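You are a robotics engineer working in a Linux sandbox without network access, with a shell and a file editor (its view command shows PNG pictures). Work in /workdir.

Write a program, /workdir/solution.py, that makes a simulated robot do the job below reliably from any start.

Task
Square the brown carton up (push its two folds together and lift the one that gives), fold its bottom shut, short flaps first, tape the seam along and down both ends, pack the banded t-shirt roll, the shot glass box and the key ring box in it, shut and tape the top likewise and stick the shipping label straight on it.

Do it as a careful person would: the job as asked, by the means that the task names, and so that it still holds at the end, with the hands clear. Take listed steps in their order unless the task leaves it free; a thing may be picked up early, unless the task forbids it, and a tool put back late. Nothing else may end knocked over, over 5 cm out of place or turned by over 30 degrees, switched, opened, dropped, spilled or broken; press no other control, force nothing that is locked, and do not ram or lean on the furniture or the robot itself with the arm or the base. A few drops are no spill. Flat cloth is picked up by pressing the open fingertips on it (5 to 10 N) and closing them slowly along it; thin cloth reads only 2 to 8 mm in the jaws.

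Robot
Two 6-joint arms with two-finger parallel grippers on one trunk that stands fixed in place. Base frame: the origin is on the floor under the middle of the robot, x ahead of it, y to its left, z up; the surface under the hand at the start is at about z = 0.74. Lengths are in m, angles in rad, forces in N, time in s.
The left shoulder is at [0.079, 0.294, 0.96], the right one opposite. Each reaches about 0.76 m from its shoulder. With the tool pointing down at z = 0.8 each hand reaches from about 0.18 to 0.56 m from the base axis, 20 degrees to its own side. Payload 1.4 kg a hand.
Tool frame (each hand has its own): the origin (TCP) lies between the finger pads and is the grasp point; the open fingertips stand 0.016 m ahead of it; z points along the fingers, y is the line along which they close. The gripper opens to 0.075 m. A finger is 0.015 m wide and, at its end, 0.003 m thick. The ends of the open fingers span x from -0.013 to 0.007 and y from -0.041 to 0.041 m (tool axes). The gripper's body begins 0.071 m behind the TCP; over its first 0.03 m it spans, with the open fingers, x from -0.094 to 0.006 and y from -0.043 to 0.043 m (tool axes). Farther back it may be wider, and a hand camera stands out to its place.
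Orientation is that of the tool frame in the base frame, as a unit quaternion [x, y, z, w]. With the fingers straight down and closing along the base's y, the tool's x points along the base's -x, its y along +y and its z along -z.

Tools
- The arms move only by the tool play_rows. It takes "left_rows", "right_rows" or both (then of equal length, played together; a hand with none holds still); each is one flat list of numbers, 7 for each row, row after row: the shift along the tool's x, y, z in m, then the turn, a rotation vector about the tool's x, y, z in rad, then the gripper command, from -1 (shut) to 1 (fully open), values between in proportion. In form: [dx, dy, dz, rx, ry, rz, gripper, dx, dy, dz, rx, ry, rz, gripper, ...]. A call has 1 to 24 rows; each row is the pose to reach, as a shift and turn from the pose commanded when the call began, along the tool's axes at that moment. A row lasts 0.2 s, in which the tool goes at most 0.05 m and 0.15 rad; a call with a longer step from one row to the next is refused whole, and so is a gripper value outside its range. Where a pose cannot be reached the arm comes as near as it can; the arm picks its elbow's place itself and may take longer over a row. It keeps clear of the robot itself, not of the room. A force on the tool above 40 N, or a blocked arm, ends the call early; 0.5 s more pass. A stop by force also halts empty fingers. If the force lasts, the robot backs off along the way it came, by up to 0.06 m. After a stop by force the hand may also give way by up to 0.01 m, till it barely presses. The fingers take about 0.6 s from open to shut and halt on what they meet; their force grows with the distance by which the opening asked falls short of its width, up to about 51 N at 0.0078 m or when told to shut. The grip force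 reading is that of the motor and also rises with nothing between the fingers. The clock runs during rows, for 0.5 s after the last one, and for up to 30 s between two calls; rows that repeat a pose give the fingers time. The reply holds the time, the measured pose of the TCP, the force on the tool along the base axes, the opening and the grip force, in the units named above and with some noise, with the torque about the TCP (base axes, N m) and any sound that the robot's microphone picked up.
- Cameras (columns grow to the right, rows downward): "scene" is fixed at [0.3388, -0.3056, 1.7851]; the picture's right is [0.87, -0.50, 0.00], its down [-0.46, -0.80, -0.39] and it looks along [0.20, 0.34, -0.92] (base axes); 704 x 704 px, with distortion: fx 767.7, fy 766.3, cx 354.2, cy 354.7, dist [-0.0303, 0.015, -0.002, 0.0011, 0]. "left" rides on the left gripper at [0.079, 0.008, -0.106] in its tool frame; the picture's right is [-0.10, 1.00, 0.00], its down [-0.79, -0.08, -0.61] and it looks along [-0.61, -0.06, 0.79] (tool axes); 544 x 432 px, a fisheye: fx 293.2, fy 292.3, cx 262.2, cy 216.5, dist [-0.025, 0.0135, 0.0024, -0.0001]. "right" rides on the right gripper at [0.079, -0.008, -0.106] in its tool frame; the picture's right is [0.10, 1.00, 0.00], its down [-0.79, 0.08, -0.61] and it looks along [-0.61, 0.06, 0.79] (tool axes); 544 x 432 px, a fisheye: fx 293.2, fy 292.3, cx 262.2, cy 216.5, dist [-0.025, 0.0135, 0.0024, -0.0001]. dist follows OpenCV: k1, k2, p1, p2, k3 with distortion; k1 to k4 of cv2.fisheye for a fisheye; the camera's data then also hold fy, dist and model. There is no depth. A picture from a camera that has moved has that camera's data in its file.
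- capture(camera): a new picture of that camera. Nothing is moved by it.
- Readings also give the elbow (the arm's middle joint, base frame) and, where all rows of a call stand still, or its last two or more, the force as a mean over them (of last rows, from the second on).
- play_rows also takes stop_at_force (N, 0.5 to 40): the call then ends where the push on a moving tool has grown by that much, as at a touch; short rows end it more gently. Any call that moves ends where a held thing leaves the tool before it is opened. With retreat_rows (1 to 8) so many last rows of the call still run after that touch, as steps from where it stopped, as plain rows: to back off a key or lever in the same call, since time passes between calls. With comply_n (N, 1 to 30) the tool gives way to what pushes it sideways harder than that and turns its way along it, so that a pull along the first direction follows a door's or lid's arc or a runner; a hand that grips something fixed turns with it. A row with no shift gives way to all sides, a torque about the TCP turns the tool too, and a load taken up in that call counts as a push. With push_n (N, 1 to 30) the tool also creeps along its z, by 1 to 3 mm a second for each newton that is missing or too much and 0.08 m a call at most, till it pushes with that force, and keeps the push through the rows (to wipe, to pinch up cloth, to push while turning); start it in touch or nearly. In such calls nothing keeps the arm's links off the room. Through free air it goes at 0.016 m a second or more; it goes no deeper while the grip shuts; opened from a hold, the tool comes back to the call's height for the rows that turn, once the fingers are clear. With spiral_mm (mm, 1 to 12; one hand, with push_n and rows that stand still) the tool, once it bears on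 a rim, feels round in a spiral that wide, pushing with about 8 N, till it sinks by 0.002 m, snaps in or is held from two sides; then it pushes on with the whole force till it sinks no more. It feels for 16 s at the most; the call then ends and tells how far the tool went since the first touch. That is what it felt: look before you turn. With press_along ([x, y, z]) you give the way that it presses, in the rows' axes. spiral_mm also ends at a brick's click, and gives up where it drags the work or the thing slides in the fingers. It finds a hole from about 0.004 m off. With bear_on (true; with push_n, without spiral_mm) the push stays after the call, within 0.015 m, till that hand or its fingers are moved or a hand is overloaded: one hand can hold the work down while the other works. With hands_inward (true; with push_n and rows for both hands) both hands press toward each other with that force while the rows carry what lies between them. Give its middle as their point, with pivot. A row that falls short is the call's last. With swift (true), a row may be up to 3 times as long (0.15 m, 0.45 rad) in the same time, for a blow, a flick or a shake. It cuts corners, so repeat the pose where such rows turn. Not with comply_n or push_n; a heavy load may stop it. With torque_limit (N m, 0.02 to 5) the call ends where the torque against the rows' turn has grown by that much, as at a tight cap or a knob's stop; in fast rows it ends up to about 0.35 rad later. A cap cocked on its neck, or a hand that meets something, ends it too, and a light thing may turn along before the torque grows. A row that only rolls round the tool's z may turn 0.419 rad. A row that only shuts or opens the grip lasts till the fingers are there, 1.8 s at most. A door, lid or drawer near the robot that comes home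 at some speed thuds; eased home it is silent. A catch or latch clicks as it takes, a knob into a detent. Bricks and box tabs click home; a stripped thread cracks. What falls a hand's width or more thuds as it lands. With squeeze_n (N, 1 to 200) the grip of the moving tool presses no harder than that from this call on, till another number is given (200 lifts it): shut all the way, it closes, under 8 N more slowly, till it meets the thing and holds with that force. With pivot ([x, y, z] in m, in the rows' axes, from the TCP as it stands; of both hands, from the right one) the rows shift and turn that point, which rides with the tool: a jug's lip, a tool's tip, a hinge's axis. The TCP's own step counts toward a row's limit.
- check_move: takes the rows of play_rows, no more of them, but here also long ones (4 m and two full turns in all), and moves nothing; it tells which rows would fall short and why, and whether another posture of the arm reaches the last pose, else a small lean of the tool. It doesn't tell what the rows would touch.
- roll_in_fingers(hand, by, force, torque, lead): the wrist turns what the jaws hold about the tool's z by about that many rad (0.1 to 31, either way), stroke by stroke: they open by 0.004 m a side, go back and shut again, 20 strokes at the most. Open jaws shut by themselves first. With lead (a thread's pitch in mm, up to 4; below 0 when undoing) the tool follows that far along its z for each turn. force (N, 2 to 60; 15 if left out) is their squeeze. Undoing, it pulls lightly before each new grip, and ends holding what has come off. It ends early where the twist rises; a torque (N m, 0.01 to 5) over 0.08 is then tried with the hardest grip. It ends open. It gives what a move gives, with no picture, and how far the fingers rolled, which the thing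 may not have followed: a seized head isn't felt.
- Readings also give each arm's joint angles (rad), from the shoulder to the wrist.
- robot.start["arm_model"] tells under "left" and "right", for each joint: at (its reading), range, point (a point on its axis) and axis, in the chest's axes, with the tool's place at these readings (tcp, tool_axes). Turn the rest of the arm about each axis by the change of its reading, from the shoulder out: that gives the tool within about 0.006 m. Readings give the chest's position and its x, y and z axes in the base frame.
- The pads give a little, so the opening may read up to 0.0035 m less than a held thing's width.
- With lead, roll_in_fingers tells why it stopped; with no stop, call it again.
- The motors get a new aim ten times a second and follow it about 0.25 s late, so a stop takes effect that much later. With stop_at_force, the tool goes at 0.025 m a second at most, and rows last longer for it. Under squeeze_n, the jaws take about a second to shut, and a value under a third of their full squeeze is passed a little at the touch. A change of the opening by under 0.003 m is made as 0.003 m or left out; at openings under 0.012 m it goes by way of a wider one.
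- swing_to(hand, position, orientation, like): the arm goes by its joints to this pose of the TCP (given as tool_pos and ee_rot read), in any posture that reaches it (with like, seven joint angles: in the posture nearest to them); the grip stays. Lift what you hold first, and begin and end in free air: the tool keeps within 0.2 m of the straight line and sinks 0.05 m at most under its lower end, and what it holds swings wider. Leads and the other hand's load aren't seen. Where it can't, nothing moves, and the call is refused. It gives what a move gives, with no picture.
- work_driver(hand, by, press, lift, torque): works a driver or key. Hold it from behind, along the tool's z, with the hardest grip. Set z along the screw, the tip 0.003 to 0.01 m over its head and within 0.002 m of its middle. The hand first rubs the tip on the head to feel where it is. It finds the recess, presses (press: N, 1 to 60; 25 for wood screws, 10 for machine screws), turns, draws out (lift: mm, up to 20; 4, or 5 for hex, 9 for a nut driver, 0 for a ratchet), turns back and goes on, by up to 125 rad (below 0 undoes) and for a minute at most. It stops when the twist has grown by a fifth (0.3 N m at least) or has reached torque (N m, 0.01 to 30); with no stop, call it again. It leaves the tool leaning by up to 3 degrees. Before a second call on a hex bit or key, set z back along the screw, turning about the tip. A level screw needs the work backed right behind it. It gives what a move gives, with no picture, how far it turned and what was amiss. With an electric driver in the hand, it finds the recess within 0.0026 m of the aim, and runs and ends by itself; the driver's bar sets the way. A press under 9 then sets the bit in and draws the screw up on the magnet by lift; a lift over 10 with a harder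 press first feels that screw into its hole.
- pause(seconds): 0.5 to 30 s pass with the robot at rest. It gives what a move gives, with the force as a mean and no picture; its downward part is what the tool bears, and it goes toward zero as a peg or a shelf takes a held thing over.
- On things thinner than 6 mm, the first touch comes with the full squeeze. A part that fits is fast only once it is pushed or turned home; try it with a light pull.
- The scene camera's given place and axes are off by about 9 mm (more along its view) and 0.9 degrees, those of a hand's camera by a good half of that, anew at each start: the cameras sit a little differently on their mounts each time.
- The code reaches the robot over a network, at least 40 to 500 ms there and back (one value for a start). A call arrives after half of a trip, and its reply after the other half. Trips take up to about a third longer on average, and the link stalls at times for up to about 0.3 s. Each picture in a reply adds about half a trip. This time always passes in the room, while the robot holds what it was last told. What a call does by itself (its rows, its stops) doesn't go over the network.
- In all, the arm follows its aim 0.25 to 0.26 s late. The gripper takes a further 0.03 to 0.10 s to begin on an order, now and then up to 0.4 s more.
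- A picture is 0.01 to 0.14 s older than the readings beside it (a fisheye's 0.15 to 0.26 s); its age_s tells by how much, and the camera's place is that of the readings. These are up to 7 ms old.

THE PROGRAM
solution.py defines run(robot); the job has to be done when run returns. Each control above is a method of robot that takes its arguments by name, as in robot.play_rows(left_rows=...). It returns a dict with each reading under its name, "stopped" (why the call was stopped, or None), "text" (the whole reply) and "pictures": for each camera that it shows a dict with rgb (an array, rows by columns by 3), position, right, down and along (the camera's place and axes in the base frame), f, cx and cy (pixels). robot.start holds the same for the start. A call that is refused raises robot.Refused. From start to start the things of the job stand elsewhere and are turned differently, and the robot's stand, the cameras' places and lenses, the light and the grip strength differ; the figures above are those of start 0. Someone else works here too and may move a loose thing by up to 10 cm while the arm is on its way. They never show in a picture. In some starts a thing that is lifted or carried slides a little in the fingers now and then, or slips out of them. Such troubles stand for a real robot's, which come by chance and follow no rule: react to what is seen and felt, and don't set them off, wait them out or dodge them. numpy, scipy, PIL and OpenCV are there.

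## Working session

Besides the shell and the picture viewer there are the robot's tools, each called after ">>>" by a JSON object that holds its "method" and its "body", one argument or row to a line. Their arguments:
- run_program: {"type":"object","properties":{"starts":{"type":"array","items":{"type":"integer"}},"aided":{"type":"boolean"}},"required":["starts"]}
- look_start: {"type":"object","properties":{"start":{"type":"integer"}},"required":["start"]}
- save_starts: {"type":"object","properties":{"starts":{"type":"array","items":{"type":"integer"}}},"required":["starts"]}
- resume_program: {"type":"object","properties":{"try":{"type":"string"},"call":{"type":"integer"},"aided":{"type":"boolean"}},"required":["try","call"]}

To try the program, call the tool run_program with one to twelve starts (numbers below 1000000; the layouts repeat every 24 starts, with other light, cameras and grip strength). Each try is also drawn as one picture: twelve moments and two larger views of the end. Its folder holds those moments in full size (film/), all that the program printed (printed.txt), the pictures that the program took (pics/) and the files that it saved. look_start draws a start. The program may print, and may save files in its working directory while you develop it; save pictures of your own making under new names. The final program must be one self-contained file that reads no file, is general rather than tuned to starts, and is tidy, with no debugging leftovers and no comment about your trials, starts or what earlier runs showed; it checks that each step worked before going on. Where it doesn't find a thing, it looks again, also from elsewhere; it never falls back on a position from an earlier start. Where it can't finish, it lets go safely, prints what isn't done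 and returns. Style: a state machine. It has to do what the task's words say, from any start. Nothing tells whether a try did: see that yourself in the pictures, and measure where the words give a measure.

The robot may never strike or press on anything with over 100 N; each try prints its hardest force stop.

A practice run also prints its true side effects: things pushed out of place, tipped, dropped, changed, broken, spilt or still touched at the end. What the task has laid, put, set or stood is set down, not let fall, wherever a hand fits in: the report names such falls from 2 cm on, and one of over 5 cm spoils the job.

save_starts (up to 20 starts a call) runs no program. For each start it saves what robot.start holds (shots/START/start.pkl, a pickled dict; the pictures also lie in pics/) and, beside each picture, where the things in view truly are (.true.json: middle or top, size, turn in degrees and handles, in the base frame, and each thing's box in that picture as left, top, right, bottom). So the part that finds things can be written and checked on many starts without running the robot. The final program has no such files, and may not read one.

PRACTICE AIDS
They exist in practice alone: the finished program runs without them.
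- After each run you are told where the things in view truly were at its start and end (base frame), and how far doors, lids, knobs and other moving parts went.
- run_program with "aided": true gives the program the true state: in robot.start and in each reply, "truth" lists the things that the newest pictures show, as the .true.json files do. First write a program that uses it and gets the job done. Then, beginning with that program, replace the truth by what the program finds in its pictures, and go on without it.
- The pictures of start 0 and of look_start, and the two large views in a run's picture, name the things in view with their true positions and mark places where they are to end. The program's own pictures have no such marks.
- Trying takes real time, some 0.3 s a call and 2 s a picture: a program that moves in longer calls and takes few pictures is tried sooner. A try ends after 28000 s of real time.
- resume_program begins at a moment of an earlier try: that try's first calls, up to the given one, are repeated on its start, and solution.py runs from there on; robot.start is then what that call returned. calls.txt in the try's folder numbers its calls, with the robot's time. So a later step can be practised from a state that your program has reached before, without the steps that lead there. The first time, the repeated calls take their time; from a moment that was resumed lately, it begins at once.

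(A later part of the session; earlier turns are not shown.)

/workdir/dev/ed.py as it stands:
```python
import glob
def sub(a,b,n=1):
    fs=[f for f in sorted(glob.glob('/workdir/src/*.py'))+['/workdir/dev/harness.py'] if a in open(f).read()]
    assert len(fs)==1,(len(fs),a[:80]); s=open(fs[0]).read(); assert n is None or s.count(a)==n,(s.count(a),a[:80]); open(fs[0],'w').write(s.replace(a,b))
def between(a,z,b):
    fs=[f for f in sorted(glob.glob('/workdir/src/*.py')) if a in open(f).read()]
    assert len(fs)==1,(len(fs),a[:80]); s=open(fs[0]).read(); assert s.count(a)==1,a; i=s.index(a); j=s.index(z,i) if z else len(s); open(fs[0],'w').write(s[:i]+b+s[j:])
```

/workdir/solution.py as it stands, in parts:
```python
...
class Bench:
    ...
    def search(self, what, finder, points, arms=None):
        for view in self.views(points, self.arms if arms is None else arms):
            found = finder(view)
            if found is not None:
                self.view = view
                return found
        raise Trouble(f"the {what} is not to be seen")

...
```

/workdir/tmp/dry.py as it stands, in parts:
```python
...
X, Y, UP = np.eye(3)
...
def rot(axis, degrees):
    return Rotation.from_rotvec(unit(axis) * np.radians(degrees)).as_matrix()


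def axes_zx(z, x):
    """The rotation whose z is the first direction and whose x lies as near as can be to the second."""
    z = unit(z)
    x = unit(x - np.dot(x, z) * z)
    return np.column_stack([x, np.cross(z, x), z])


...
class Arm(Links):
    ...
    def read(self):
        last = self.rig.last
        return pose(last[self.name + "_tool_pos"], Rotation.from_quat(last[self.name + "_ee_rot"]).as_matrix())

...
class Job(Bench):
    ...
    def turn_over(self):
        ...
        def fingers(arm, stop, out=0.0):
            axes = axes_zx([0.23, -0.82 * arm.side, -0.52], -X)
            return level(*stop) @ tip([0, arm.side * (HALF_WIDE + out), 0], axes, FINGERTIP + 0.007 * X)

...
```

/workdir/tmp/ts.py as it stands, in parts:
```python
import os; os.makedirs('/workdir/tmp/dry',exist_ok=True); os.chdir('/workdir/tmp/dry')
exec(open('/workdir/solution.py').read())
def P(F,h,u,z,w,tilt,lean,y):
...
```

```bash
cd /workdir; cat > tmp/e.py <<'EOF'
exec(open('/workdir/dev/ed.py').read())
sub('''            axes = axes_zx([0.23, -0.82 * arm.side, -0.52], -X)
''','''            axes = rot(UP, -0.35 * stop[3] * (arm is self.right)) @ axes_zx([0.23, -0.82 * arm.side, -0.52], -X)
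''')
EOF
python3 tmp/e.py; cat dev/dryall dev/dryrun | head -120
```

```text
#!/bin/bash
cd /workdir; A=("$@"); H=$(( (${#A[@]}+1)/2 ))
timeout 570 dev/dryrun $X ${A[@]:0:$H} > tmp/o1.txt & sleep 1; timeout 570 dev/dryrun $X ${A[@]:$H} > tmp/o2.txt; wait
cat tmp/o1.txt tmp/o2.txt | grep -v "cpu \|== END None" | cut -c1-150 | awk '{k=$1 $2 $3 $4; if($1=="start"){delete seen} if(!(k in seen))print; seen[k]=1}'
#!/usr/bin/env python3
# dryrun start... : runs the dev build against a robot that goes where it is told
import sys,json,pickle,glob,time
src="".join(open(f).read() for f in sorted(glob.glob('/workdir/src/*.py')))+open('/workdir/dev/harness.py').read()
open('/workdir/tmp/dry.py','w').write(src)
exec(compile(src,'/workdir/tmp/dry.py','exec')); DRY=True; MAX_TROUBLES=0
for a in sys.argv[1:]:
    if '=' in a: exec(a)
QUIET=globals().get('QUIET',True)
def note(*a):
    if not QUIET or str(a[0]).startswith(('!!','**','== END','Trace',*globals().get('SHOW',()))): print('   ',*a)
HANDS=('left','right')
class Fake:
    Refused=KeyError
    def __init__(s,n):
        s.start=pickle.load(open(f'/workdir/shots/{n}/start.pkl','rb')); s.state=dict(s.start); s.truth=[]; s.t=0
        for c in ('left','right','scene'): s.truth+=json.load(open(f'/workdir/shots/{n}/pics/000_{c}.true.json'))['things']
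        s.T={h:pose(s.start[h+'_tool_pos'],Rotation.from_quat(s.start[h+'_ee_rot']).as_matrix()) for h in HANDS}
    def play_rows(s,**kw):
        for h in HANDS:
            if h+'_rows' in kw:
                r=np.reshape(kw[h+'_rows'],(-1,7)); s.T[h]=T=s.T[h]@pose(r[-1,:3],Rotation.from_rotvec(r[-1,3:6]).as_matrix())
                gap=(r[-1,6]+1)*0.0375
                if gap==0:
                    f=sys._getframe()
                    while f and f.f_code.co_name!='pick_up': f=f.f_back
                    gap=f.f_locals['width'] if f else s.state[h+'_finger_gap'] if getattr(JOB,h).held else 0.0025
                s.state={**s.state,h+'_tool_pos':T[:3,3],h+'_ee_rot':Rotation.from_matrix(T[:3,:3]).as_quat(),h+'_finger_gap':gap}
        s.t+=0.2*len(r)+0.7
        return {**s.state,'text':'heard: rip rip','stopped':None,'time':s.t}
    def capture(s,camera): return {**s.state,'pictures':s.start['pictures'],'truth':s.truth,'time':s.t}
def dry_check(rig,paths):
    n=len(next(iter(paths.values()))); P={h:np.array(paths.get(h,[h.goal]*n)) for h in rig.arms}
    B={h:h.balls(h.solve(P[h])[0],h.tool) for h in rig.arms}; L,R=B.values()
    D=(np.linalg.norm(L[0][:,:,None]-R[0][:,None],axis=-1)-L[1][:,None]-R[1]); d=D.min()
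    if d<-0.004: note('!!ARMS',JOB.state,where(),round(d,3),[int(i) for i in np.unravel_index(D.argmin(),D.shape)])
    if JOB.carton is None: return
    for h in paths:
        for name,T in JOB.places.items():
            c=min((box_distance(B[h][0],b)-B[h][1]).min() for b in thing_boxes(name,T))
            g=sys._getframe(); mine=set()
            while g:
                if g.f_code.co_name in('pick_up','set_down'): mine.add(g.f_locals['name'])
                g=g.f_back
            if c<0.0 and name not in mine and not (JOB.state=='pack' and abs(T[2,3]-TABLE-2*BOARD)<1e-6) and not (h.held and h.held.name==name) and not (name==LABEL and JOB.state=='label'): note('!!HIT',JOB.state,where(),h.name,name,round(c,3))
        c=(Room([],JOB.clutter).distances(B[h][0])[...,0]-B[h][1]).min()
        if c<-0.002: note('!!CLUTTER',JOB.state,where(),h.name,round(c,3))
_p2=Rig.play
def _ideal(self,paths,pushes=None,**o):
    _p2(self,paths,pushes,**o)
    for a in paths:
        G=a.goal; f=sys._getframe()
        while f and f.f_code.co_name not in('up_near_end','down_far_end'): f=f.f_back
        if f and a.held:
            k=f.f_locals['self']; L=f.f_locals
            if f.f_code.co_name=='down_far_end':
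                if L.get('s',0)>0.118: G=raised(G,-0.006)
            else:
                if a.push@k.along>3.9 and 'wall' not in L: G=moved(G,-0.011*k.along)
                if a.push[2]<-3.9 and 'beside_wall' not in L: G=raised(G,0.0065)
        if JOB.state=='prise' and a.name=='right' and G[2,3]>0.79: G=raised(G,-0.01)
        T=Links(a.side).forward(a.solve(G)[0])[0]
        self.robot._r.state=self.last={**self.last,a.name+'_tool_pos':T[:3,3],a.name+'_ee_rot':Rotation.from_matrix(T[:3,:3]).as_quat()}
Rig.play=_ideal
def _cal(self):
    for arm in self.arms: self.swing_out(arm)
    for arm in self.arms:
        for T in Links(arm.side).forward(CALIBRATION_POSTURES)[0]: self.travel(arm,T,0.0,0.015)
        self.swing_out(arm)
    dice=np.random.default_rng(SEED); self.eyes.calibration=Calibration(np.concatenate([np.zeros(6),*[np.r_[np.zeros(6),ERR*np.clip(dice.normal(size=9),-1.6,1.6)] for _ in 'lr']]))
    for arm in self.arms: arm.adopt(self.eyes.calibration.links[arm.side])
    return 'survey'
Job.calibrate=_cal; ERR=globals().get('ERR',1.0); USE_TRUTH={"flat","carton","thing","gun","label"}
def find_carton(view,guess,*a): return guess
_ft=find_thing
def find_thing(view,name,was=None,*a):
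    if sys._getframe(1).f_code.co_name=='in_carton': return None
    if was is not None: return None if name==LABEL and JOB.right.opening<0.01 and JOB.state=='label' and sys._getframe(1).f_code.co_name=='label' else was
    T=MAPS[SEED][1][name] if SEED in MAPS else _ft(view,name)
    if T is None: T=_real['find_thing'](view,name)
    return level(0.56,0.31,GUN_HEIGHT,0) if T is None and name==GUN else T
MAPS=pickle.load(open('/workdir/tmp/maps.pkl','rb'))
def clutter_map(views,boxes):
    cells=grid(*[c+MAP_CELL*np.arange(n) for c,n in zip(MAP_CORNER,MAP_SHAPE)]); o=OFFSET
    x,y=(cells-o).T
    bad=((x>0.445)&(y<-0.29))|((y>0.48)&(x>0.28)&(x<0.52))|((x>0.735)&(y<0.25))
    if SEED in MAPS: bad=(MAPS[SEED][0].ravel()==0)&(cells[:,0]>0.22)&~((cells[:,0]<0.425+o[0])&(cells[:,1]<-0.25))
    return cv2.distanceTransform((~bad).reshape(MAP_SHAPE).astype(np.uint8),cv2.DIST_L2,5)*MAP_CELL
for a in sys.argv[1:]:
    if '=' in a: continue
    SEED=int(a); f=Fake(int(a)); w=np.array([t['centre'][:2] for t in f.truth if t['name']=='silicone wrap'] or [[0.472,-0.315]])
    OFFSET=np.array([w[:,0].min()-0.472,w[:,1].max()+0.315]); t0=time.time(); print('start',a,OFFSET)
    try: run(f)
    except Exception: pass
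    print('    cpu %.0f'%(time.time()-t0))
```

```bash
cd /workdir; dev/dryall 0 3 4 6 8 10 2>&1 | tail -30
```

```text
start 0 [0. 0.]
    !!CLUTTER park 1709:pick_up right -0.007
    !!CLUTTER park 1709:grip<pick_up right -0.007
start 3 [ 0.  -0.1]
    !!CLUTTER pack 2166:pick_up right -0.004
    !!CLUTTER pack 2166:grip<pick_up right -0.004
start 4 [0. 0.]
start 6 [-0.05  0.05]
start 8 [-0.05  0.  ]
    !!HIT park 1709:pick_up right label -0.001
start 10 [ 0.  -0.1]
```

```bash
cd /workdir; cat > dev/final <<'EOF'
#!/usr/bin/env python3
# final -> release solution.py (src without the logging hooks)
import glob,re,py_compile,ast,builtins
s="".join(open(f).read() for f in sorted(glob.glob('/workdir/src/*.py')))
s=re.sub(r'(?m)^ *(note|check)\(.*\)\n','',s).rstrip()+"\n"
assert not re.search(r'\b(note|check)\(',s)
open('/workdir/solution.py','w').write(s); py_compile.compile('/workdir/solution.py',doraise=True)
tree=ast.parse(s); loads={n.id for n in ast.walk(tree) if isinstance(n,ast.Name) and isinstance(n.ctx,ast.Load)}|{n.attr for n in ast.walk(tree) if isinstance(n,ast.Attribute) and isinstance(n.ctx,ast.Load)}
defs={n.id for n in ast.walk(tree) if isinstance(n,ast.Name) and isinstance(n.ctx,ast.Store)}|{n.name for n in ast.walk(tree) if isinstance(n,(ast.FunctionDef,ast.ClassDef))}|{a.asname or a.name for n in ast.walk(tree) if isinstance(n,(ast.Import,ast.ImportFrom)) for a in n.names}|{n.attr for n in ast.walk(tree) if isinstance(n,ast.Attribute) and isinstance(n.ctx,ast.Store)}
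print(len(s.split("\n")),'lines; longest',max(map(len,s.split("\n"))),'; never read:',sorted(d for d in defs-loads if '"%s"'%d not in s))
for f in ast.walk(tree):
    if isinstance(f,ast.FunctionDef):
        st={n.id for n in ast.walk(f) if isinstance(n,ast.Name) and isinstance(n.ctx,ast.Store)}; ld={n.id for n in ast.walk(f) if isinstance(n,ast.Name) and isinstance(n.ctx,ast.Load)}
        if st-ld-{'_'}: print('unused in',f.name,st-ld-{'_'})
EOF
chmod +x dev/final; dev/final; cp solution.py tmp/release_118.py
```

```text
2237 lines; longest 159 ; never read: ['_', '__doc__']
```

>>> {"method": "run_program", "body": {
  "starts": [300,301,302,303,304,305,306,307,308,309,310,311]
}}

```text
start 300: the program ran to its end; ended at 1150 s after 574 calls; force stops 0; side effects: none; picture: runs/118_start300/film.png
truly, at the start (base frame, m): brown carton middle [0.505, -0.02, 0.742], turned -98.0 degrees; banded t-shirt roll middle [0.302, 0.196, 0.76], turned -132.0 degrees; brown carton inside top [0.461, -0.014, 0.818], turned -98.0 degrees; shot glass box middle [0.69, -0.098, 0.762], turned 157.0 degrees; key ring box middle [0.31, -0.321, 0.753], turned -178.0 degrees; shipping label middle [0.664, -0.368, 0.815], turned -101.0 degrees; brown carton back bottom flap middle [0.397, -0.156, 0.751], turned to 0.0 degrees (shut 90.0, open 0.0); brown carton back wall middle [0.485, -0.168, 0.751], turned to 178.0 degrees (shut 90.0, open 0.0); brown carton left bottom flap middle [0.425, 0.022, 0.748], turned to 0.0 degrees (shut 90.0, open 0.0); brown carton front bottom flap middle [0.417, -0.008, 0.742], turned to 0.0 degrees (shut 90.0, open 0.0); brown carton back top flap middle [0.573, -0.18, 0.751], turned to 0.0 degrees (shut 90.0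, open 0.0); brown carton left wall middle [0.509, 0.01, 0.748], turned to 2.0 degrees (shut 90.0, open 0.0); silicone wrap middle [0.472, -0.465, 0.772], turned -90.0 degrees; brown carton front top flap middle [0.593, -0.032, 0.742], turned to 0.0 degrees (shut 90.0, open 0.0); brown carton left top flap middle [0.593, -0.001, 0.748], turned to 0.0 degrees (shut 90.0, open 0.0); silicone wrap middle [0.555, -0.465, 0.772], turned -90.0 degrees
truly, at the end (base frame, m): brown carton middle [0.371, 0.064, 0.792], turned 29.0 degrees; shipping label middle [0.399, 0.016, 0.845], turned -62.0 degrees; folded printed t-shirt middle [0.388, 0.416, 0.792], turned -90.0 degrees; folded printed t-shirt middle [0.394, 0.41, 0.771], turned -89.0 degrees; folded printed t-shirt middle [0.397, 0.414, 0.75], turned -91.0 degrees; silicone wrap middle [0.472, -0.465, 0.772], turned -90.0 degrees; silicone wrap middle [0.472, -0.548, 0.772], turned -90.0 degrees; silicone wrap middle [0.555, -0.465, 0.772], turned -90.0 degrees; brown carton left top flap middle [0.347, -0.035, 0.839], turned to 89.9 degrees (shut 90.0, open 0.0); brown carton left wall middle [0.314, -0.054, 0.792], turned to 89.5 degrees (shut 90.0, open 0.0); silicone wrap middle [0.555, -0.548, 0.772], turned -90.0 degrees; brown carton front top flap middle [0.389, 0.031, 0.843], turned to 90.2 degrees (shut 90.0, open 0.0); brown carton back top flap middle [0.427, -0.037, 0.843], turned to 90.1 degrees (shut 90.0, open 0.0); brown carton back wall middle [0.445, -0.07, 0.792], turned to 90.5 degrees (shut 90.0, open 0.0); brown carton right top flap middle [0.468, 0.03, 0.839], turned to 89.9 degrees (shut 90.0, open 0.0); brown carton right wall middle [0.502, 0.048, 0.792], turned to 89.5 degrees (shut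 90.0, open 0.0)
truly, parts that move: brown carton back bottom flap turns from 90 (shut) to 0 (open) degrees: 0 at the start, -8.7 to 90.2 on the way, 89.9 at the end; brown carton back wall turns from 90 (shut) to 0 (open) degrees: 178 at the start, 45 to 178 on the way, 90.5 at the end; brown carton left bottom flap turns from 90 (shut) to 0 (open) degrees: 0 at the start, 0 to 101.1 on the way, 89.7 at the end; brown carton front bottom flap turns from 90 (shut) to 0 (open) degrees: 0 at the start, -2.7 to 90.3 on the way, 90 at the end; brown carton back top flap turns from 90 (shut) to 0 (open) degrees: 0 at the start, -0.6 to 90.3 on the way, 90.1 at the end; brown carton left wall turns from 90 (shut) to 0 (open) degrees: 2 at the start, 2 to 135 on the way, 89.5 at the end; brown carton front top flap turns from 90 (shut) to 0 (open) degrees: 0 at the start, -0.7 to 90.3 on the way, 90.2 at the end; brown carton left top flap turns from 90 (shut) to 0 (open) degrees: 0 at the start, -0.5 to 98.9 on the way, 89.9 at the end
park: the shot glass box is not in the jaws
square_up: the carton has not stayed square

start 301: the program ran to its end; ended at 1277 s after 547 calls; force stops 0; side effects: none; picture: runs/118_start301/film.png
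truly, at the start (base frame, m): banded t-shirt roll middle [0.315, 0.216, 0.76], turned -97.0 degrees; brown carton inside top [0.496, 0.183, 0.818], turned -98.0 degrees; shot glass box middle [0.525, -0.204, 0.762], turned -136.0 degrees; key ring box middle [0.378, -0.249, 0.753], turned 61.0 degrees; shipping label middle [0.637, -0.191, 0.815], turned -101.0 degrees; brown carton left bottom flap middle [0.46, 0.218, 0.748], turned to 0.0 degrees (shut 90.0, open 0.0); brown carton front bottom flap middle [0.452, 0.189, 0.742], turned to 0.0 degrees (shut 90.0, open 0.0); silicone wrap middle [0.472, -0.398, 0.772], turned -90.0 degrees; brown carton back bottom flap middle [0.431, 0.04, 0.751], turned to 0.0 degrees (shut 90.0, open 0.0); brown carton left wall middle [0.544, 0.206, 0.748], turned to 2.0 degrees (shut 90.0, open 0.0); silicone wrap middle [0.472, -0.315, 0.772], turned -90.0 degrees; brown carton right bottom flap middle [0.43, 0.01, 0.744], turned to -0.0 degrees (shut 90.0, open 0.0); brown carton back wall middle [0.519, 0.028, 0.751], turned to 178.0 degrees (shut 90.0, open 0.0); silicone wrap middle [0.555, -0.398, 0.772], turned -90.0 degrees; oven rack middle [0.532, -0.54, 0.799], turned -90.0 degrees; white shot glass middle [0.467, -0.676, 0.78], turned -90.0 degrees
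truly, at the end (base frame, m): brown carton middle [0.383, 0.075, 0.792], turned 28.0 degrees; shipping label middle [0.411, 0.027, 0.845], turned -62.0 degrees; silicone wrap middle [0.472, -0.398, 0.772], turned -90.0 degrees; folded printed t-shirt middle [0.388, 0.566, 0.792], turned -90.0 degrees; silicone wrap middle [0.472, -0.315, 0.772], turned -90.0 degrees; folded printed t-shirt middle [0.394, 0.56, 0.771], turned -89.0 degrees; folded printed t-shirt middle [0.397, 0.564, 0.75], turned -91.0 degrees; silicone wrap middle [0.555, -0.398, 0.772], turned -90.0 degrees; silicone wrap middle [0.555, -0.315, 0.772], turned -90.0 degrees; oven rack middle [0.532, -0.54, 0.799], turned -90.0 degrees; brown carton front top flap middle [0.401, 0.041, 0.843], turned to 90.2 degrees (shut 90.0, open 0.0); brown carton left top flap middle [0.359, -0.025, 0.839], turned to 89.9 degrees (shut 90.0, open 0.0); brown carton left wall middle [0.326, -0.043, 0.792], turned to 89.3 degrees (shut 90.0, open 0.0); white shot glass middle [0.467, -0.676, 0.78], turned -90.0 degrees; brown carton back top flap middle [0.439, -0.027, 0.843], turned to 90.1 degrees (shut 90.0, open 0.0); brown carton back wall middle [0.457, -0.061, 0.792], turned to 90.7 degrees (shut 90.0, open 0.0)
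truly, parts that move: brown carton left bottom flap turns from 90 (shut) to 0 (open) degrees: 0 at the start, -0.6 to 97.2 on the way, 89.7 at the end; brown carton front bottom flap turns from 90 (shut) to 0 (open) degrees: 0 at the start, -6.9 to 90.3 on the way, 90 at the end; brown carton back bottom flap turns from 90 (shut) to 0 (open) degrees: 0 at the start, -6.8 to 90.3 on the way, 90 at the end; brown carton left wall turns from 90 (shut) to 0 (open) degrees: 2 at the start, 2 to 135 on the way, 89.3 at the end; brown carton right bottom flap turns from 90 (shut) to 0 (open) degrees: -0 at the start, -1 to 92.2 on the way, 89.7 at the end; brown carton back wall turns from 90 (shut) to 0 (open) degrees: 178 at the start, 45 to 178 on the way, 90.7 at the end; brown carton right wall turns from 90 (shut) to 0 (open) degrees: 2 at the start, 2 to 135 on the way, 89.3 at the end; brown carton right top flap turns from 90 (shut) to 0 (open) degrees: -0 at the start, -0.3 to 95.2 on the way, 89.9 at the end

start 302: the program ran to its end; ended at 1330 s after 566 calls; force stops 0; side effects: none; picture: runs/118_start302/film.png
truly, at the start (base frame, m): banded t-shirt roll middle [0.453, 0.376, 0.76], turned 15.0 degrees; brown carton inside top [0.418, 0.174, 0.818], turned -88.0 degrees; shot glass box middle [0.525, -0.192, 0.762], turned -73.0 degrees; key ring box middle [0.381, -0.274, 0.753], turned 41.0 degrees; shipping label middle [0.641, -0.197, 0.815], turned -86.0 degrees; silicone wrap middle [0.472, -0.398, 0.772], turned -90.0 degrees; oven rack middle [0.532, -0.54, 0.799], turned -90.0 degrees; silicone wrap middle [0.472, -0.315, 0.772], turned -90.0 degrees; white shot glass middle [0.467, -0.676, 0.78], turned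 -90.0 degrees; brown carton left bottom flap middle [0.377, 0.202, 0.748], turned to 0.0 degrees (shut 90.0, open 0.0); brown carton front bottom flap middle [0.374, 0.172, 0.742], turned to 0.0 degrees (shut 90.0, open 0.0); silicone wrap middle [0.555, -0.398, 0.772], turned -90.0 degrees; brown carton back bottom flap middle [0.38, 0.022, 0.751], turned to 0.0 degrees (shut 90.0, open 0.0); silicone wrap middle [0.555, -0.315, 0.772], turned -90.0 degrees; brown carton left wall middle [0.462, 0.205, 0.748], turned to 2.0 degrees (shut 90.0, open 0.0); brown carton right bottom flap middle [0.385, -0.008, 0.744], turned to -0.0 degrees (shut 90.0, open 0.0)
truly, at the end (base frame, m): brown carton middle [0.386, 0.078, 0.792], turned 28.0 degrees; shipping label middle [0.41, 0.029, 0.845], turned -61.0 degrees; silicone wrap middle [0.472, -0.398, 0.772], turned -90.0 degrees; silicone wrap middle [0.472, -0.315, 0.772], turned -90.0 degrees; folded printed t-shirt middle [0.388, 0.566, 0.792], turned -90.0 degrees; folded printed t-shirt middle [0.394, 0.56, 0.771], turned -89.0 degrees; folded printed t-shirt middle [0.397, 0.565, 0.75], turned -91.0 degrees; silicone wrap middle [0.555, -0.398, 0.772], turned -90.0 degrees; silicone wrap middle [0.555, -0.315, 0.772], turned -90.0 degrees; oven rack middle [0.532, -0.54, 0.799], turned -90.0 degrees; brown carton front top flap middle [0.404, 0.045, 0.843], turned to 90.2 degrees (shut 90.0, open 0.0); brown carton left top flap middle [0.361, -0.021, 0.839], turned to 89.9 degrees (shut 90.0, open 0.0); brown carton left wall middle [0.327, -0.039, 0.792], turned to 89.5 degrees (shut 90.0, open 0.0); white shot glass middle [0.467, -0.676, 0.78], turned -90.0 degrees; brown carton back top flap middle [0.44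, -0.023, 0.843], turned to 90.1 degrees (shut 90.0, open 0.0); brown carton back wall middle [0.458, -0.057, 0.792], turned to 90.5 degrees (shut 90.0, open 0.0)
truly, parts that move: brown carton left bottom flap turns from 90 (shut) to 0 (open) degrees: 0 at the start, -0.5 to 97.1 on the way, 89.7 at the end; brown carton front bottom flap turns from 90 (shut) to 0 (open) degrees: 0 at the start, -8.6 to 90.3 on the way, 90 at the end; brown carton back bottom flap turns from 90 (shut) to 0 (open) degrees: 0 at the start, -10.5 to 90.3 on the way, 90 at the end; brown carton left wall turns from 90 (shut) to 0 (open) degrees: 2 at the start, 2 to 135 on the way, 89.5 at the end; brown carton right bottom flap turns from 90 (shut) to 0 (open) degrees: -0 at the start, -1.1 to 90.4 on the way, 89.7 at the end; brown carton left top flap turns from 90 (shut) to 0 (open) degrees: 0 at the start, 0 to 91.1 on the way, 89.9 at the end; brown carton back wall turns from 90 (shut) to 0 (open) degrees: 178 at the start, 45 to 178 on the way, 90.5 at the end; brown carton right wall turns from 90 (shut) to 0 (open) degrees: 2 at the start, 2 to 135 on the way, 89.5 at the end
park: the key ring box is not in the jaws

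start 303: the program ran to its end; ended at 1218 s after 567 calls; force stops 0; side effects: none; picture: runs/118_start303/film.png
truly, at the start (base frame, m): banded t-shirt roll middle [0.332, 0.227, 0.76], turned -179.0 degrees; brown carton inside top [0.459, 0.026, 0.818], turned -90.0 degrees; shot glass box middle [0.433, -0.299, 0.762], turned -111.0 degrees; key ring box middle [0.256, -0.221, 0.753], turned -169.0 degrees; shipping label middle [0.619, -0.3, 0.815], turned -80.0 degrees; brown carton left bottom flap middle [0.419, 0.056, 0.748], turned to 0.0 degrees (shut 90.0, open 0.0); silicone wrap middle [0.422, -0.415, 0.772], turned -90.0 degrees; brown carton back bottom flap middle [0.414, -0.124, 0.751], turned to 0.0 degrees (shut 90.0, open 0.0); brown carton front bottom flap middle [0.415, 0.026, 0.742], turned to 0.0 degrees (shut 90.0, open 0.0); silicone wrap middle [0.505, -0.415, 0.772], turned -90.0 degrees; brown carton back wall middle [0.502, -0.124, 0.751], turned to 178.0 degrees (shut 90.0, open 0.0); brown carton left wall middle [0.504, 0.056, 0.748], turned to 2.0 degrees (shut 90.0, open 0.0); silicone wrap middle [0.422, -0.498, 0.772], turned -90.0 degrees; brown carton back top flap middle [0.591, -0.125, 0.751], turned to 0.0 degrees (shut 90.0, open 0.0); label feeder middle [0.645, -0.295, 0.777], turned -80.0 degrees; silicone wrap middle [0.505, -0.498, 0.772], turned -90.0 degrees
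truly, at the end (base frame, m): brown carton middle [0.386, 0.076, 0.792], turned 29.0 degrees; shipping label middle [0.415, 0.026, 0.845], turned -62.0 degrees; folded printed t-shirt middle [0.338, 0.466, 0.792], turned -90.0 degrees; folded printed t-shirt middle [0.344, 0.46, 0.771], turned -89.0 degrees; silicone wrap middle [0.422, -0.415, 0.772], turned -90.0 degrees; folded printed t-shirt middle [0.347, 0.464, 0.75], turned -91.0 degrees; silicone wrap middle [0.422, -0.498, 0.772], turned -90.0 degrees; silicone wrap middle [0.505, -0.415, 0.772], turned -90.0 degrees; silicone wrap middle [0.505, -0.498, 0.772], turned -90.0 degrees; brown carton left top flap middle [0.363, -0.024, 0.839], turned to 89.9 degrees (shut 90.0, open 0.0); brown carton left wall middle [0.33, -0.042, 0.792], turned to 89.6 degrees (shut 90.0, open 0.0); brown carton front top flap middle [0.405, 0.043, 0.843], turned to 90.2 degrees (shut 90.0, open 0.0); oven rack middle [0.482, -0.64, 0.799], turned -90.0 degrees; brown carton back top flap middle [0.442, -0.025, 0.843], turned to 90.0 degrees (shut 90.0, open 0.0); brown carton back wall middle [0.461, -0.058, 0.792], turned to 90.4 degrees (shut 90.0, open 0.0); label feeder middle [0.645, -0.295, 0.777], turned -80.0 degrees
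truly, parts that move: brown carton left bottom flap turns from 90 (shut) to 0 (open) degrees: 0 at the start, -2.1 to 94.9 on the way, 89.7 at the end; brown carton back bottom flap turns from 90 (shut) to 0 (open) degrees: 0 at the start, -10.8 to 90.3 on the way, 90 at the end; brown carton front bottom flap turns from 90 (shut) to 0 (open) degrees: 0 at the start, -7.9 to 90.3 on the way, 90 at the end; brown carton back wall turns from 90 (shut) to 0 (open) degrees: 178 at the start, 45 to 178 on the way, 90.4 at the end; brown carton left wall turns from 90 (shut) to 0 (open) degrees: 2 at the start, 2 to 135 on the way, 89.6 at the end; brown carton back top flap turns from 90 (shut) to 0 (open) degrees: 0 at the start, -2.6 to 90.3 on the way, 90 at the end; brown carton left top flap turns from 90 (shut) to 0 (open) degrees: 0 at the start, -0.3 to 90 on the way, 89.9 at the end; brown carton front top flap turns from 90 (shut) to 0 (open) degrees: 0 at the start, -2 to 90.3 on the way, 90.2 at the end
latch: the fingers do not get down on the short flaps
latch: the fingers do not get down on the short flaps

start 304: the program ran to its end; ended at 1137 s after 543 calls; force stops 0; side effects: none; picture: runs/118_start304/film.png
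truly, at the start (base frame, m): banded t-shirt roll middle [0.351, 0.254, 0.76], turned -142.0 degrees; brown carton inside top [0.47, 0.09, 0.818], turned -86.0 degrees; shot glass box middle [0.503, -0.232, 0.762], turned -102.0 degrees; key ring box middle [0.281, -0.107, 0.753], turned -89.0 degrees; shipping label middle [0.648, -0.232, 0.815], turned -63.0 degrees; silicone wrap middle [0.422, -0.448, 0.772], turned -90.0 degrees; silicone wrap middle [0.422, -0.365, 0.772], turned -90.0 degrees; brown carton left bottom flap middle [0.427, 0.117, 0.748], turned to 0.0 degrees (shut 90.0, open 0.0); brown carton front bottom flap middle [0.426, 0.087, 0.742], turned to 0.0 degrees (shut 90.0, open 0.0); silicone wrap middle [0.505, -0.448, 0.772], turned -90.0 degrees; silicone wrap middle [0.505, -0.365, 0.772], turned -90.0 degrees; brown carton back bottom flap middle [0.436, -0.063, 0.751], turned to 0.0 degrees (shut 90.0, open 0.0); oven rack middle [0.482, -0.59, 0.799], turned -90.0 degrees; brown carton left wall middle [0.512, 0.123, 0.748], turned to 2.0 degrees (shut 90.0, open 0.0); brown carton right bottom flap middle [0.442, -0.092, 0.744], turned to -0.0 degrees (shut 90.0, open 0.0); white shot glass middle [0.417, -0.726, 0.78], turned -90.0 degrees
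truly, at the end (base frame, m): brown carton middle [0.374, 0.075, 0.792], turned 29.0 degrees; shipping label middle [0.404, 0.032, 0.845], turned -62.0 degrees; folded printed t-shirt middle [0.338, 0.516, 0.792], turned -90.0 degrees; silicone wrap middle [0.422, -0.365, 0.772], turned -90.0 degrees; folded printed t-shirt middle [0.344, 0.51, 0.771], turned -89.0 degrees; silicone wrap middle [0.422, -0.448, 0.772], turned -90.0 degrees; folded printed t-shirt middle [0.347, 0.514, 0.75], turned -91.0 degrees; silicone wrap middle [0.505, -0.365, 0.772], turned -90.0 degrees; silicone wrap middle [0.505, -0.448, 0.772], turned -90.0 degrees; oven rack middle [0.482, -0.59, 0.799], turned -90.0 degrees; brown carton front top flap middle [0.392, 0.041, 0.843], turned to 90.2 degrees (shut 90.0, open 0.0); brown carton left top flap middle [0.351, -0.025, 0.839], turned to 89.9 degrees (shut 90.0, open 0.0); brown carton left wall middle [0.317, -0.043, 0.792], turned to 89.2 degrees (shut 90.0, open 0.0); brown carton back top flap middle [0.43, -0.026, 0.843], turned to 90.1 degrees (shut 90.0, open 0.0); brown carton back wall middle [0.449, -0.059, 0.792], turned to 90.8 degrees (shut 90.0, open 0.0); brown carton right top flap middle [0.472, 0.04, 0.839], turned to 89.9 degrees (shut 90.0, open 0.0)
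truly, parts that move: brown carton left bottom flap turns from 90 (shut) to 0 (open) degrees: 0 at the start, -3.2 to 97.6 on the way, 89.7 at the end; brown carton front bottom flap turns from 90 (shut) to 0 (open) degrees: 0 at the start, -6.6 to 90.3 on the way, 90 at the end; brown carton back bottom flap turns from 90 (shut) to 0 (open) degrees: 0 at the start, -6.5 to 90.3 on the way, 90 at the end; brown carton left wall turns from 90 (shut) to 0 (open) degrees: 2 at the start, 2 to 135 on the way, 89.2 at the end; brown carton right bottom flap turns from 90 (shut) to 0 (open) degrees: -0 at the start, -0.3 to 95.2 on the way, 89.7 at the end; brown carton back wall turns from 90 (shut) to 0 (open) degrees: 178 at the start, 45 to 178 on the way, 90.8 at the end; brown carton back top flap turns from 90 (shut) to 0 (open) degrees: 0 at the start, -1.8 to 90.3 on the way, 90.1 at the end; brown carton front top flap turns from 90 (shut) to 0 (open) degrees: 0 at the start, -2.5 to 90.3 on the way, 90.2 at the end

start 305: the program ran to its end; ended at 1121 s after 533 calls; force stops 0; side effects: none; picture: runs/118_start305/film.png
truly, at the start (base frame, m): banded t-shirt roll middle [0.424, 0.263, 0.76], turned 152.0 degrees; brown carton inside top [0.435, 0.057, 0.818], turned -132.0 degrees; shot glass box middle [0.54, -0.283, 0.762], turned -83.0 degrees; key ring box middle [0.415, -0.288, 0.753], turned 166.0 degrees; shipping label middle [0.656, -0.201, 0.815], turned -120.0 degrees; brown carton front bottom flap middle [0.402, 0.086, 0.742], turned to 0.0 degrees (shut 90.0, open 0.0); brown carton right top flap middle [0.412, -0.164, 0.744], turned to -0.0 degrees (shut 90.0, open 0.0); brown carton left bottom flap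 middle [0.425, 0.106, 0.748], turned to 0.0 degrees (shut 90.0, open 0.0); brown carton right wall middle [0.349, -0.107, 0.744], turned to 2.0 degrees (shut 90.0, open 0.0); brown carton back top flap middle [0.435, -0.144, 0.751], turned to 0.0 degrees (shut 90.0, open 0.0); brown carton back wall middle [0.369, -0.085, 0.751], turned to 178.0 degrees (shut 90.0, open 0.0); brown carton back bottom flap middle [0.303, -0.025, 0.751], turned to 0.0 degrees (shut 90.0, open 0.0); brown carton right bottom flap middle [0.285, -0.051, 0.744], turned to -0.0 degrees (shut 90.0, open 0.0); brown carton left wall middle [0.489, 0.05, 0.748], turned to 2.0 degrees (shut 90.0, open 0.0); silicone wrap middle [0.472, -0.415, 0.772], turned -90.0 degrees; brown carton left top flap middle [0.552, -0.007, 0.748], turned to 0.0 degrees (shut 90.0, open 0.0)
truly, at the end (base frame, m): brown carton middle [0.383, 0.075, 0.792], turned 27.0 degrees; shipping label middle [0.412, 0.03, 0.845], turned -63.0 degrees; folded printed t-shirt middle [0.388, 0.466, 0.792], turned -90.0 degrees; folded printed t-shirt middle [0.394, 0.46, 0.771], turned -89.0 degrees; folded printed t-shirt middle [0.397, 0.464, 0.75], turned -91.0 degrees; silicone wrap middle [0.472, -0.415, 0.772], turned -90.0 degrees; silicone wrap middle [0.472, -0.498, 0.772], turned -90.0 degrees; silicone wrap middle [0.555, -0.415, 0.772], turned -90.0 degrees; silicone wrap middle [0.555, -0.498, 0.772], turned -90.0 degrees; brown carton front top flap middle [0.4, 0.041, 0.843], turned to 90.2 degrees (shut 90.0, open 0.0); brown carton left top flap middle [0.357, -0.025, 0.839], turned to 89.9 degrees (shut 90.0, open 0.0); brown carton left wall middle [0.324, -0.042, 0.792], turned to 89.4 degrees (shut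 90.0, open 0.0); brown carton back top flap middle [0.437, -0.028, 0.843], turned to 90.1 degrees (shut 90.0, open 0.0); brown carton back wall middle [0.454, -0.062, 0.792], turned to 90.6 degrees (shut 90.0, open 0.0); brown carton right top flap middle [0.48, 0.038, 0.839], turned to 89.9 degrees (shut 90.0, open 0.0); oven rack middle [0.532, -0.64, 0.799], turned -90.0 degrees
truly, parts that move: brown carton front bottom flap turns from 90 (shut) to 0 (open) degrees: 0 at the start, -8.4 to 90.3 on the way, 90 at the end; brown carton right top flap turns from 90 (shut) to 0 (open) degrees: -0 at the start, -0.3 to 94.5 on the way, 89.9 at the end; brown carton left bottom flap turns from 90 (shut) to 0 (open) degrees: 0 at the start, -0.9 to 95.3 on the way, 89.7 at the end; brown carton right wall turns from 90 (shut) to 0 (open) degrees: 2 at the start, 2 to 135 on the way, 89.4 at the end; brown carton back top flap turns from 90 (shut) to 0 (open) degrees: 0 at the start, -2.6 to 90.3 on the way, 90.1 at the end; brown carton back wall turns from 90 (shut) to 0 (open) degrees: 178 at the start, 45 to 178 on the way, 90.6 at the end; brown carton back bottom flap turns from 90 (shut) to 0 (open) degrees: 0 at the start, -12.9 to 90.3 on the way, 90 at the end; brown carton right bottom flap turns from 90 (shut) to 0 (open) degrees: -0 at the start, -1.8 to 92.7 on the way, 89.7 at the end
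park: the key ring box is not in the jaws

start 306: the program ran to its end; ended at 1109 s after 559 calls; force stops 0; side effects: none; picture: runs/118_start306/film.png
truly, at the start (base frame, m): banded t-shirt roll middle [0.338, 0.311, 0.76], turned 33.0 degrees; brown carton inside top [0.448, 0.053, 0.818], turned 162.0 degrees; shot glass box middle [0.274, -0.146, 0.762], turned -15.0 degrees; key ring box middle [0.526, -0.222, 0.753], turned 140.0 degrees; shipping label middle [0.653, -0.15, 0.815], turned -78.0 degrees; brown carton back bottom flap middle [0.319, 0.143, 0.751], turned to 0.0 degrees (shut 90.0, open 0.0); brown carton back wall middle [0.291, 0.058, 0.751], turned to 178.0 degrees (shut 90.0, open 0.0); brown carton front bottom flap middle [0.462, 0.095, 0.742], turned to 0.0 degrees (shut 90.0, open 0.0); brown carton back top flap middle [0.263, -0.026, 0.751], turned to 0.0 degrees (shut 90.0, open 0.0); brown carton left bottom flap middle [0.489, 0.082, 0.748], turned to 0.0 degrees (shut 90.0, open 0.0); brown carton front top flap middle [0.405, -0.073, 0.742], turned to 0.0 degrees (shut 90.0, open 0.0); brown carton left wall middle [0.462, 0.001, 0.748], turned to 2.0 degrees (shut 90.0, open 0.0); brown carton left top flap middle [0.435, -0.079, 0.748], turned to 0.0 degrees (shut 90.0, open 0.0); silicone wrap middle [0.422, -0.315, 0.772], turned -90.0 degrees; silicone wrap middle [0.505, -0.315, 0.772], turned -90.0 degrees; silicone wrap middle [0.422, -0.398, 0.772], turned -90.0 degrees
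truly, at the end (base frame, m): brown carton middle [0.385, 0.075, 0.792], turned 28.0 degrees; shipping label middle [0.413, 0.026, 0.845], turned -63.0 degrees; silicone wrap middle [0.422, -0.398, 0.772], turned -90.0 degrees; silicone wrap middle [0.422, -0.315, 0.772], turned -90.0 degrees; folded printed t-shirt middle [0.338, 0.566, 0.792], turned -90.0 degrees; folded printed t-shirt middle [0.344, 0.56, 0.771], turned -89.0 degrees; silicone wrap middle [0.505, -0.398, 0.772], turned -90.0 degrees; folded printed t-shirt middle [0.347, 0.564, 0.75], turned -91.0 degrees; silicone wrap middle [0.505, -0.315, 0.772], turned -90.0 degrees; oven rack middle [0.482, -0.54, 0.799], turned -90.0 degrees; white shot glass middle [0.417, -0.676, 0.78], turned -90.0 degrees; brown carton front top flap middle [0.403, 0.041, 0.843], turned to 90.2 degrees (shut 90.0, open 0.0); brown carton left top flap middle [0.36, -0.024, 0.839], turned to 89.9 degrees (shut 90.0, open 0.0); brown carton left wall middle [0.327, -0.042, 0.792], turned to 89.7 degrees (shut 90.0, open 0.0); brown carton back top flap middle [0.439, -0.027, 0.843], turned to 90.1 degrees (shut 90.0, open 0.0); brown carton back wall middle [0.457, -0.061, 0.792], turned to 90.3 degrees (shut 90.0, open 0.0)
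truly, parts that move: brown carton back bottom flap turns from 90 (shut) to 0 (open) degrees: 0 at the start, -10.2 to 90.3 on the way, 90 at the end; brown carton back wall turns from 90 (shut) to 0 (open) degrees: 178 at the start, 45 to 178 on the way, 90.3 at the end; brown carton front bottom flap turns from 90 (shut) to 0 (open) degrees: 0 at the start, -9 to 90.3 on the way, 90 at the end; brown carton back top flap turns from 90 (shut) to 0 (open) degrees: 0 at the start, -2 to 90.3 on the way, 90.1 at the end; brown carton left bottom flap turns from 90 (shut) to 0 (open) degrees: 0 at the start, -1.2 to 93 on the way, 89.7 at the end; brown carton front top flap turns from 90 (shut) to 0 (open) degrees: 0 at the start, -0.2 to 90.3 on the way, 90.2 at the end; brown carton left wall turns from 90 (shut) to 0 (open) degrees: 2 at the start, 2 to 135 on the way, 89.7 at the end; brown carton left top flap turns from 90 (shut) to 0 (open) degrees: 0 at the start, 0 to 93.2 on the way, 89.9 at the end

start 307: the program ran to its end; ended at 1281 s after 548 calls; force stops 0; side effects: none; picture: runs/118_start307/film.png
truly, at the start (base frame, m): banded t-shirt roll middle [0.439, 0.286, 0.76], turned 1.0 degrees; brown carton inside top [0.314, 0.09, 0.818], turned -116.0 degrees; shot glass box middle [0.415, -0.228, 0.762], turned -164.0 degrees; key ring box middle [0.59, -0.007, 0.753], turned -12.0 degrees; shipping label middle [0.599, -0.257, 0.815], turned -106.0 degrees; brown carton left bottom flap middle [0.291, 0.134, 0.748], turned to 0.0 degrees (shut 90.0, open 0.0); brown carton left wall middle [0.367, 0.097, 0.748], turned to 2.0 degrees (shut 90.0, open 0.0); silicone wrap middle [0.422, -0.448, 0.772], turned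 -90.0 degrees; brown carton front bottom flap middle [0.274, 0.109, 0.742], turned to 0.0 degrees (shut 90.0, open 0.0); silicone wrap middle [0.422, -0.365, 0.772], turned -90.0 degrees; brown carton left top flap middle [0.443, 0.06, 0.748], turned to 0.0 degrees (shut 90.0, open 0.0); brown carton front top flap middle [0.433, 0.031, 0.742], turned to 0.0 degrees (shut 90.0, open 0.0); silicone wrap middle [0.505, -0.448, 0.772], turned -90.0 degrees; silicone wrap middle [0.505, -0.365, 0.772], turned -90.0 degrees; oven rack middle [0.482, -0.59, 0.799], turned -90.0 degrees; brown carton back bottom flap middle [0.208, -0.026, 0.751], turned to 0.0 degrees (shut 90.0, open 0.0)
truly, at the end (base frame, m): brown carton middle [0.388, 0.079, 0.792], turned 28.0 degrees; shipping label middle [0.414, 0.031, 0.845], turned -62.0 degrees; folded printed t-shirt middle [0.338, 0.516, 0.792], turned -90.0 degrees; silicone wrap middle [0.422, -0.365, 0.772], turned -90.0 degrees; folded printed t-shirt middle [0.344, 0.51, 0.771], turned -89.0 degrees; silicone wrap middle [0.422, -0.448, 0.772], turned -90.0 degrees; folded printed t-shirt middle [0.347, 0.514, 0.75], turned -91.0 degrees; silicone wrap middle [0.505, -0.365, 0.772], turned -90.0 degrees; silicone wrap middle [0.505, -0.448, 0.772], turned -90.0 degrees; oven rack middle [0.482, -0.59, 0.799], turned -90.0 degrees; brown carton front top flap middle [0.406, 0.045, 0.843], turned to 90.2 degrees (shut 90.0, open 0.0); brown carton left top flap middle [0.363, -0.02, 0.839], turned to 89.9 degrees (shut 90.0, open 0.0); brown carton left wall middle [0.33, -0.038, 0.792], turned to 89.4 degrees (shut 90.0, open 0.0); brown carton right top flap middle [0.485, 0.043, 0.839], turned to 89.9 degrees (shut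 90.0, open 0.0); white shot glass middle [0.417, -0.726, 0.78], turned -90.0 degrees; label feeder middle [0.624, -0.264, 0.777], turned -106.0 degrees
truly, parts that move: brown carton left bottom flap turns from 90 (shut) to 0 (open) degrees: 0 at the start, -2 to 99.3 on the way, 89.7 at the end; brown carton left wall turns from 90 (shut) to 0 (open) degrees: 2 at the start, 2 to 135 on the way, 89.4 at the end; brown carton front bottom flap turns from 90 (shut) to 0 (open) degrees: 0 at the start, -6.9 to 90.3 on the way, 90 at the end; brown carton left top flap turns from 90 (shut) to 0 (open) degrees: 0 at the start, 0 to 90.4 on the way, 89.9 at the end; brown carton front top flap turns from 90 (shut) to 0 (open) degrees: 0 at the start, -0.6 to 90.3 on the way, 90.2 at the end; brown carton back bottom flap turns from 90 (shut) to 0 (open) degrees: 0 at the start, -7.4 to 90.3 on the way, 90 at the end; brown carton right top flap turns from 90 (shut) to 0 (open) degrees: -0 at the start, -3 to 94.9 on the way, 89.9 at the end; brown carton back wall turns from 90 (shut) to 0 (open) degrees: 178 at the start, 45 to 178 on the way, 90.6 at the end

start 308: the program ran to its end; ended at 1135 s after 531 calls; force stops 0; side effects: none; picture: runs/118_start308/film.png
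truly, at the start (base frame, m): banded t-shirt roll middle [0.25, 0.261, 0.76], turned -138.0 degrees; brown carton inside top [0.456, 0.095, 0.818], turned -91.0 degrees; shot glass box middle [0.406, -0.25, 0.762], turned -49.0 degrees; key ring box middle [0.284, -0.082, 0.753], turned -60.0 degrees; shipping label middle [0.61, -0.246, 0.815], turned -63.0 degrees; brown carton left bottom flap middle [0.416, 0.126, 0.748], turned to 0.0 degrees (shut 90.0, open 0.0); brown carton back bottom flap middle [0.41, -0.054, 0.751], turned to 0.0 degrees (shut 90.0, open 0.0); brown carton front bottom flap middle [0.412, 0.096, 0.742], turned to 0.0 degrees (shut 90.0, open 0.0); brown carton back wall middle [0.499, -0.055, 0.751], turned to 178.0 degrees (shut 90.0, open 0.0); brown carton left wall middle [0.501, 0.125, 0.748], turned to 2.0 degrees (shut 90.0, open 0.0); silicone wrap middle [0.422, -0.365, 0.772], turned -90.0 degrees; silicone wrap middle [0.505, -0.365, 0.772], turned -90.0 degrees; brown carton back top flap middle [0.588, -0.056, 0.751], turned to 0.0 degrees (shut 90.0, open 0.0); brown carton left top flap middle [0.586, 0.124, 0.748], turned to 0.0 degrees (shut 90.0, open 0.0); label feeder middle [0.633, -0.234, 0.777], turned -63.0 degrees; brown carton front top flap middle [0.589, 0.094, 0.742], turned to 0.0 degrees (shut 90.0, open 0.0)
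truly, at the end (base frame, m): brown carton middle [0.378, 0.071, 0.792], turned 30.0 degrees; shipping label middle [0.406, 0.024, 0.845], turned -59.0 degrees; folded printed t-shirt middle [0.338, 0.516, 0.792], turned -90.0 degrees; silicone wrap middle [0.422, -0.365, 0.772], turned -90.0 degrees; silicone wrap middle [0.422, -0.448, 0.772], turned -90.0 degrees; folded printed t-shirt middle [0.344, 0.51, 0.771], turned -89.0 degrees; folded printed t-shirt middle [0.347, 0.514, 0.75], turned -91.0 degrees; silicone wrap middle [0.505, -0.365, 0.772], turned -90.0 degrees; silicone wrap middle [0.505, -0.448, 0.772], turned -90.0 degrees; oven rack middle [0.482, -0.59, 0.799], turned -90.0 degrees; brown carton front top flap middle [0.397, 0.038, 0.843], turned to 90.2 degrees (shut 90.0, open 0.0); brown carton left top flap middle [0.358, -0.029, 0.839], turned to 89.9 degrees (shut 90.0, open 0.0); brown carton left wall middle [0.325, -0.048, 0.792], turned to 89.5 degrees (shut 90.0, open 0.0); brown carton back top flap middle [0.437, -0.028, 0.843], turned to 90.1 degrees (shut 90.0, open 0.0); brown carton back wall middle [0.456, -0.061, 0.792], turned to 90.5 degrees (shut 90.0, open 0.0); brown carton right top flap middle [0.477, 0.04, 0.839], turned to 89.9 degrees (shut 90.0, open 0.0)
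truly, parts that move: brown carton left bottom flap turns from 90 (shut) to 0 (open) degrees: 0 at the start, -1.9 to 95.8 on the way, 89.7 at the end; brown carton back bottom flap turns from 90 (shut) to 0 (open) degrees: 0 at the start, -10 to 90.3 on the way, 90 at the end; brown carton front bottom flap turns from 90 (shut) to 0 (open) degrees: 0 at the start, -7.9 to 90.3 on the way, 90 at the end; brown carton back wall turns from 90 (shut) to 0 (open) degrees: 178 at the start, 45 to 178 on the way, 90.5 at the end; brown carton left wall turns from 90 (shut) to 0 (open) degrees: 2 at the start, 2 to 135 on the way, 89.5 at the end; brown carton back top flap turns from 90 (shut) to 0 (open) degrees: 0 at the start, -2.2 to 90.3 on the way, 90.1 at the end; brown carton left top flap turns from 90 (shut) to 0 (open) degrees: 0 at the start, 0 to 91.9 on the way, 89.9 at the end; brown carton front top flap turns from 90 (shut) to 0 (open) degrees: 0 at the start, -2 to 90.3 on the way, 90.2 at the end
square_up: the carton has not stayed square

start 309: the program ran to its end; ended at 1246 s after 611 calls; force stops 0; side effects: none; picture: runs/118_start309/film.png
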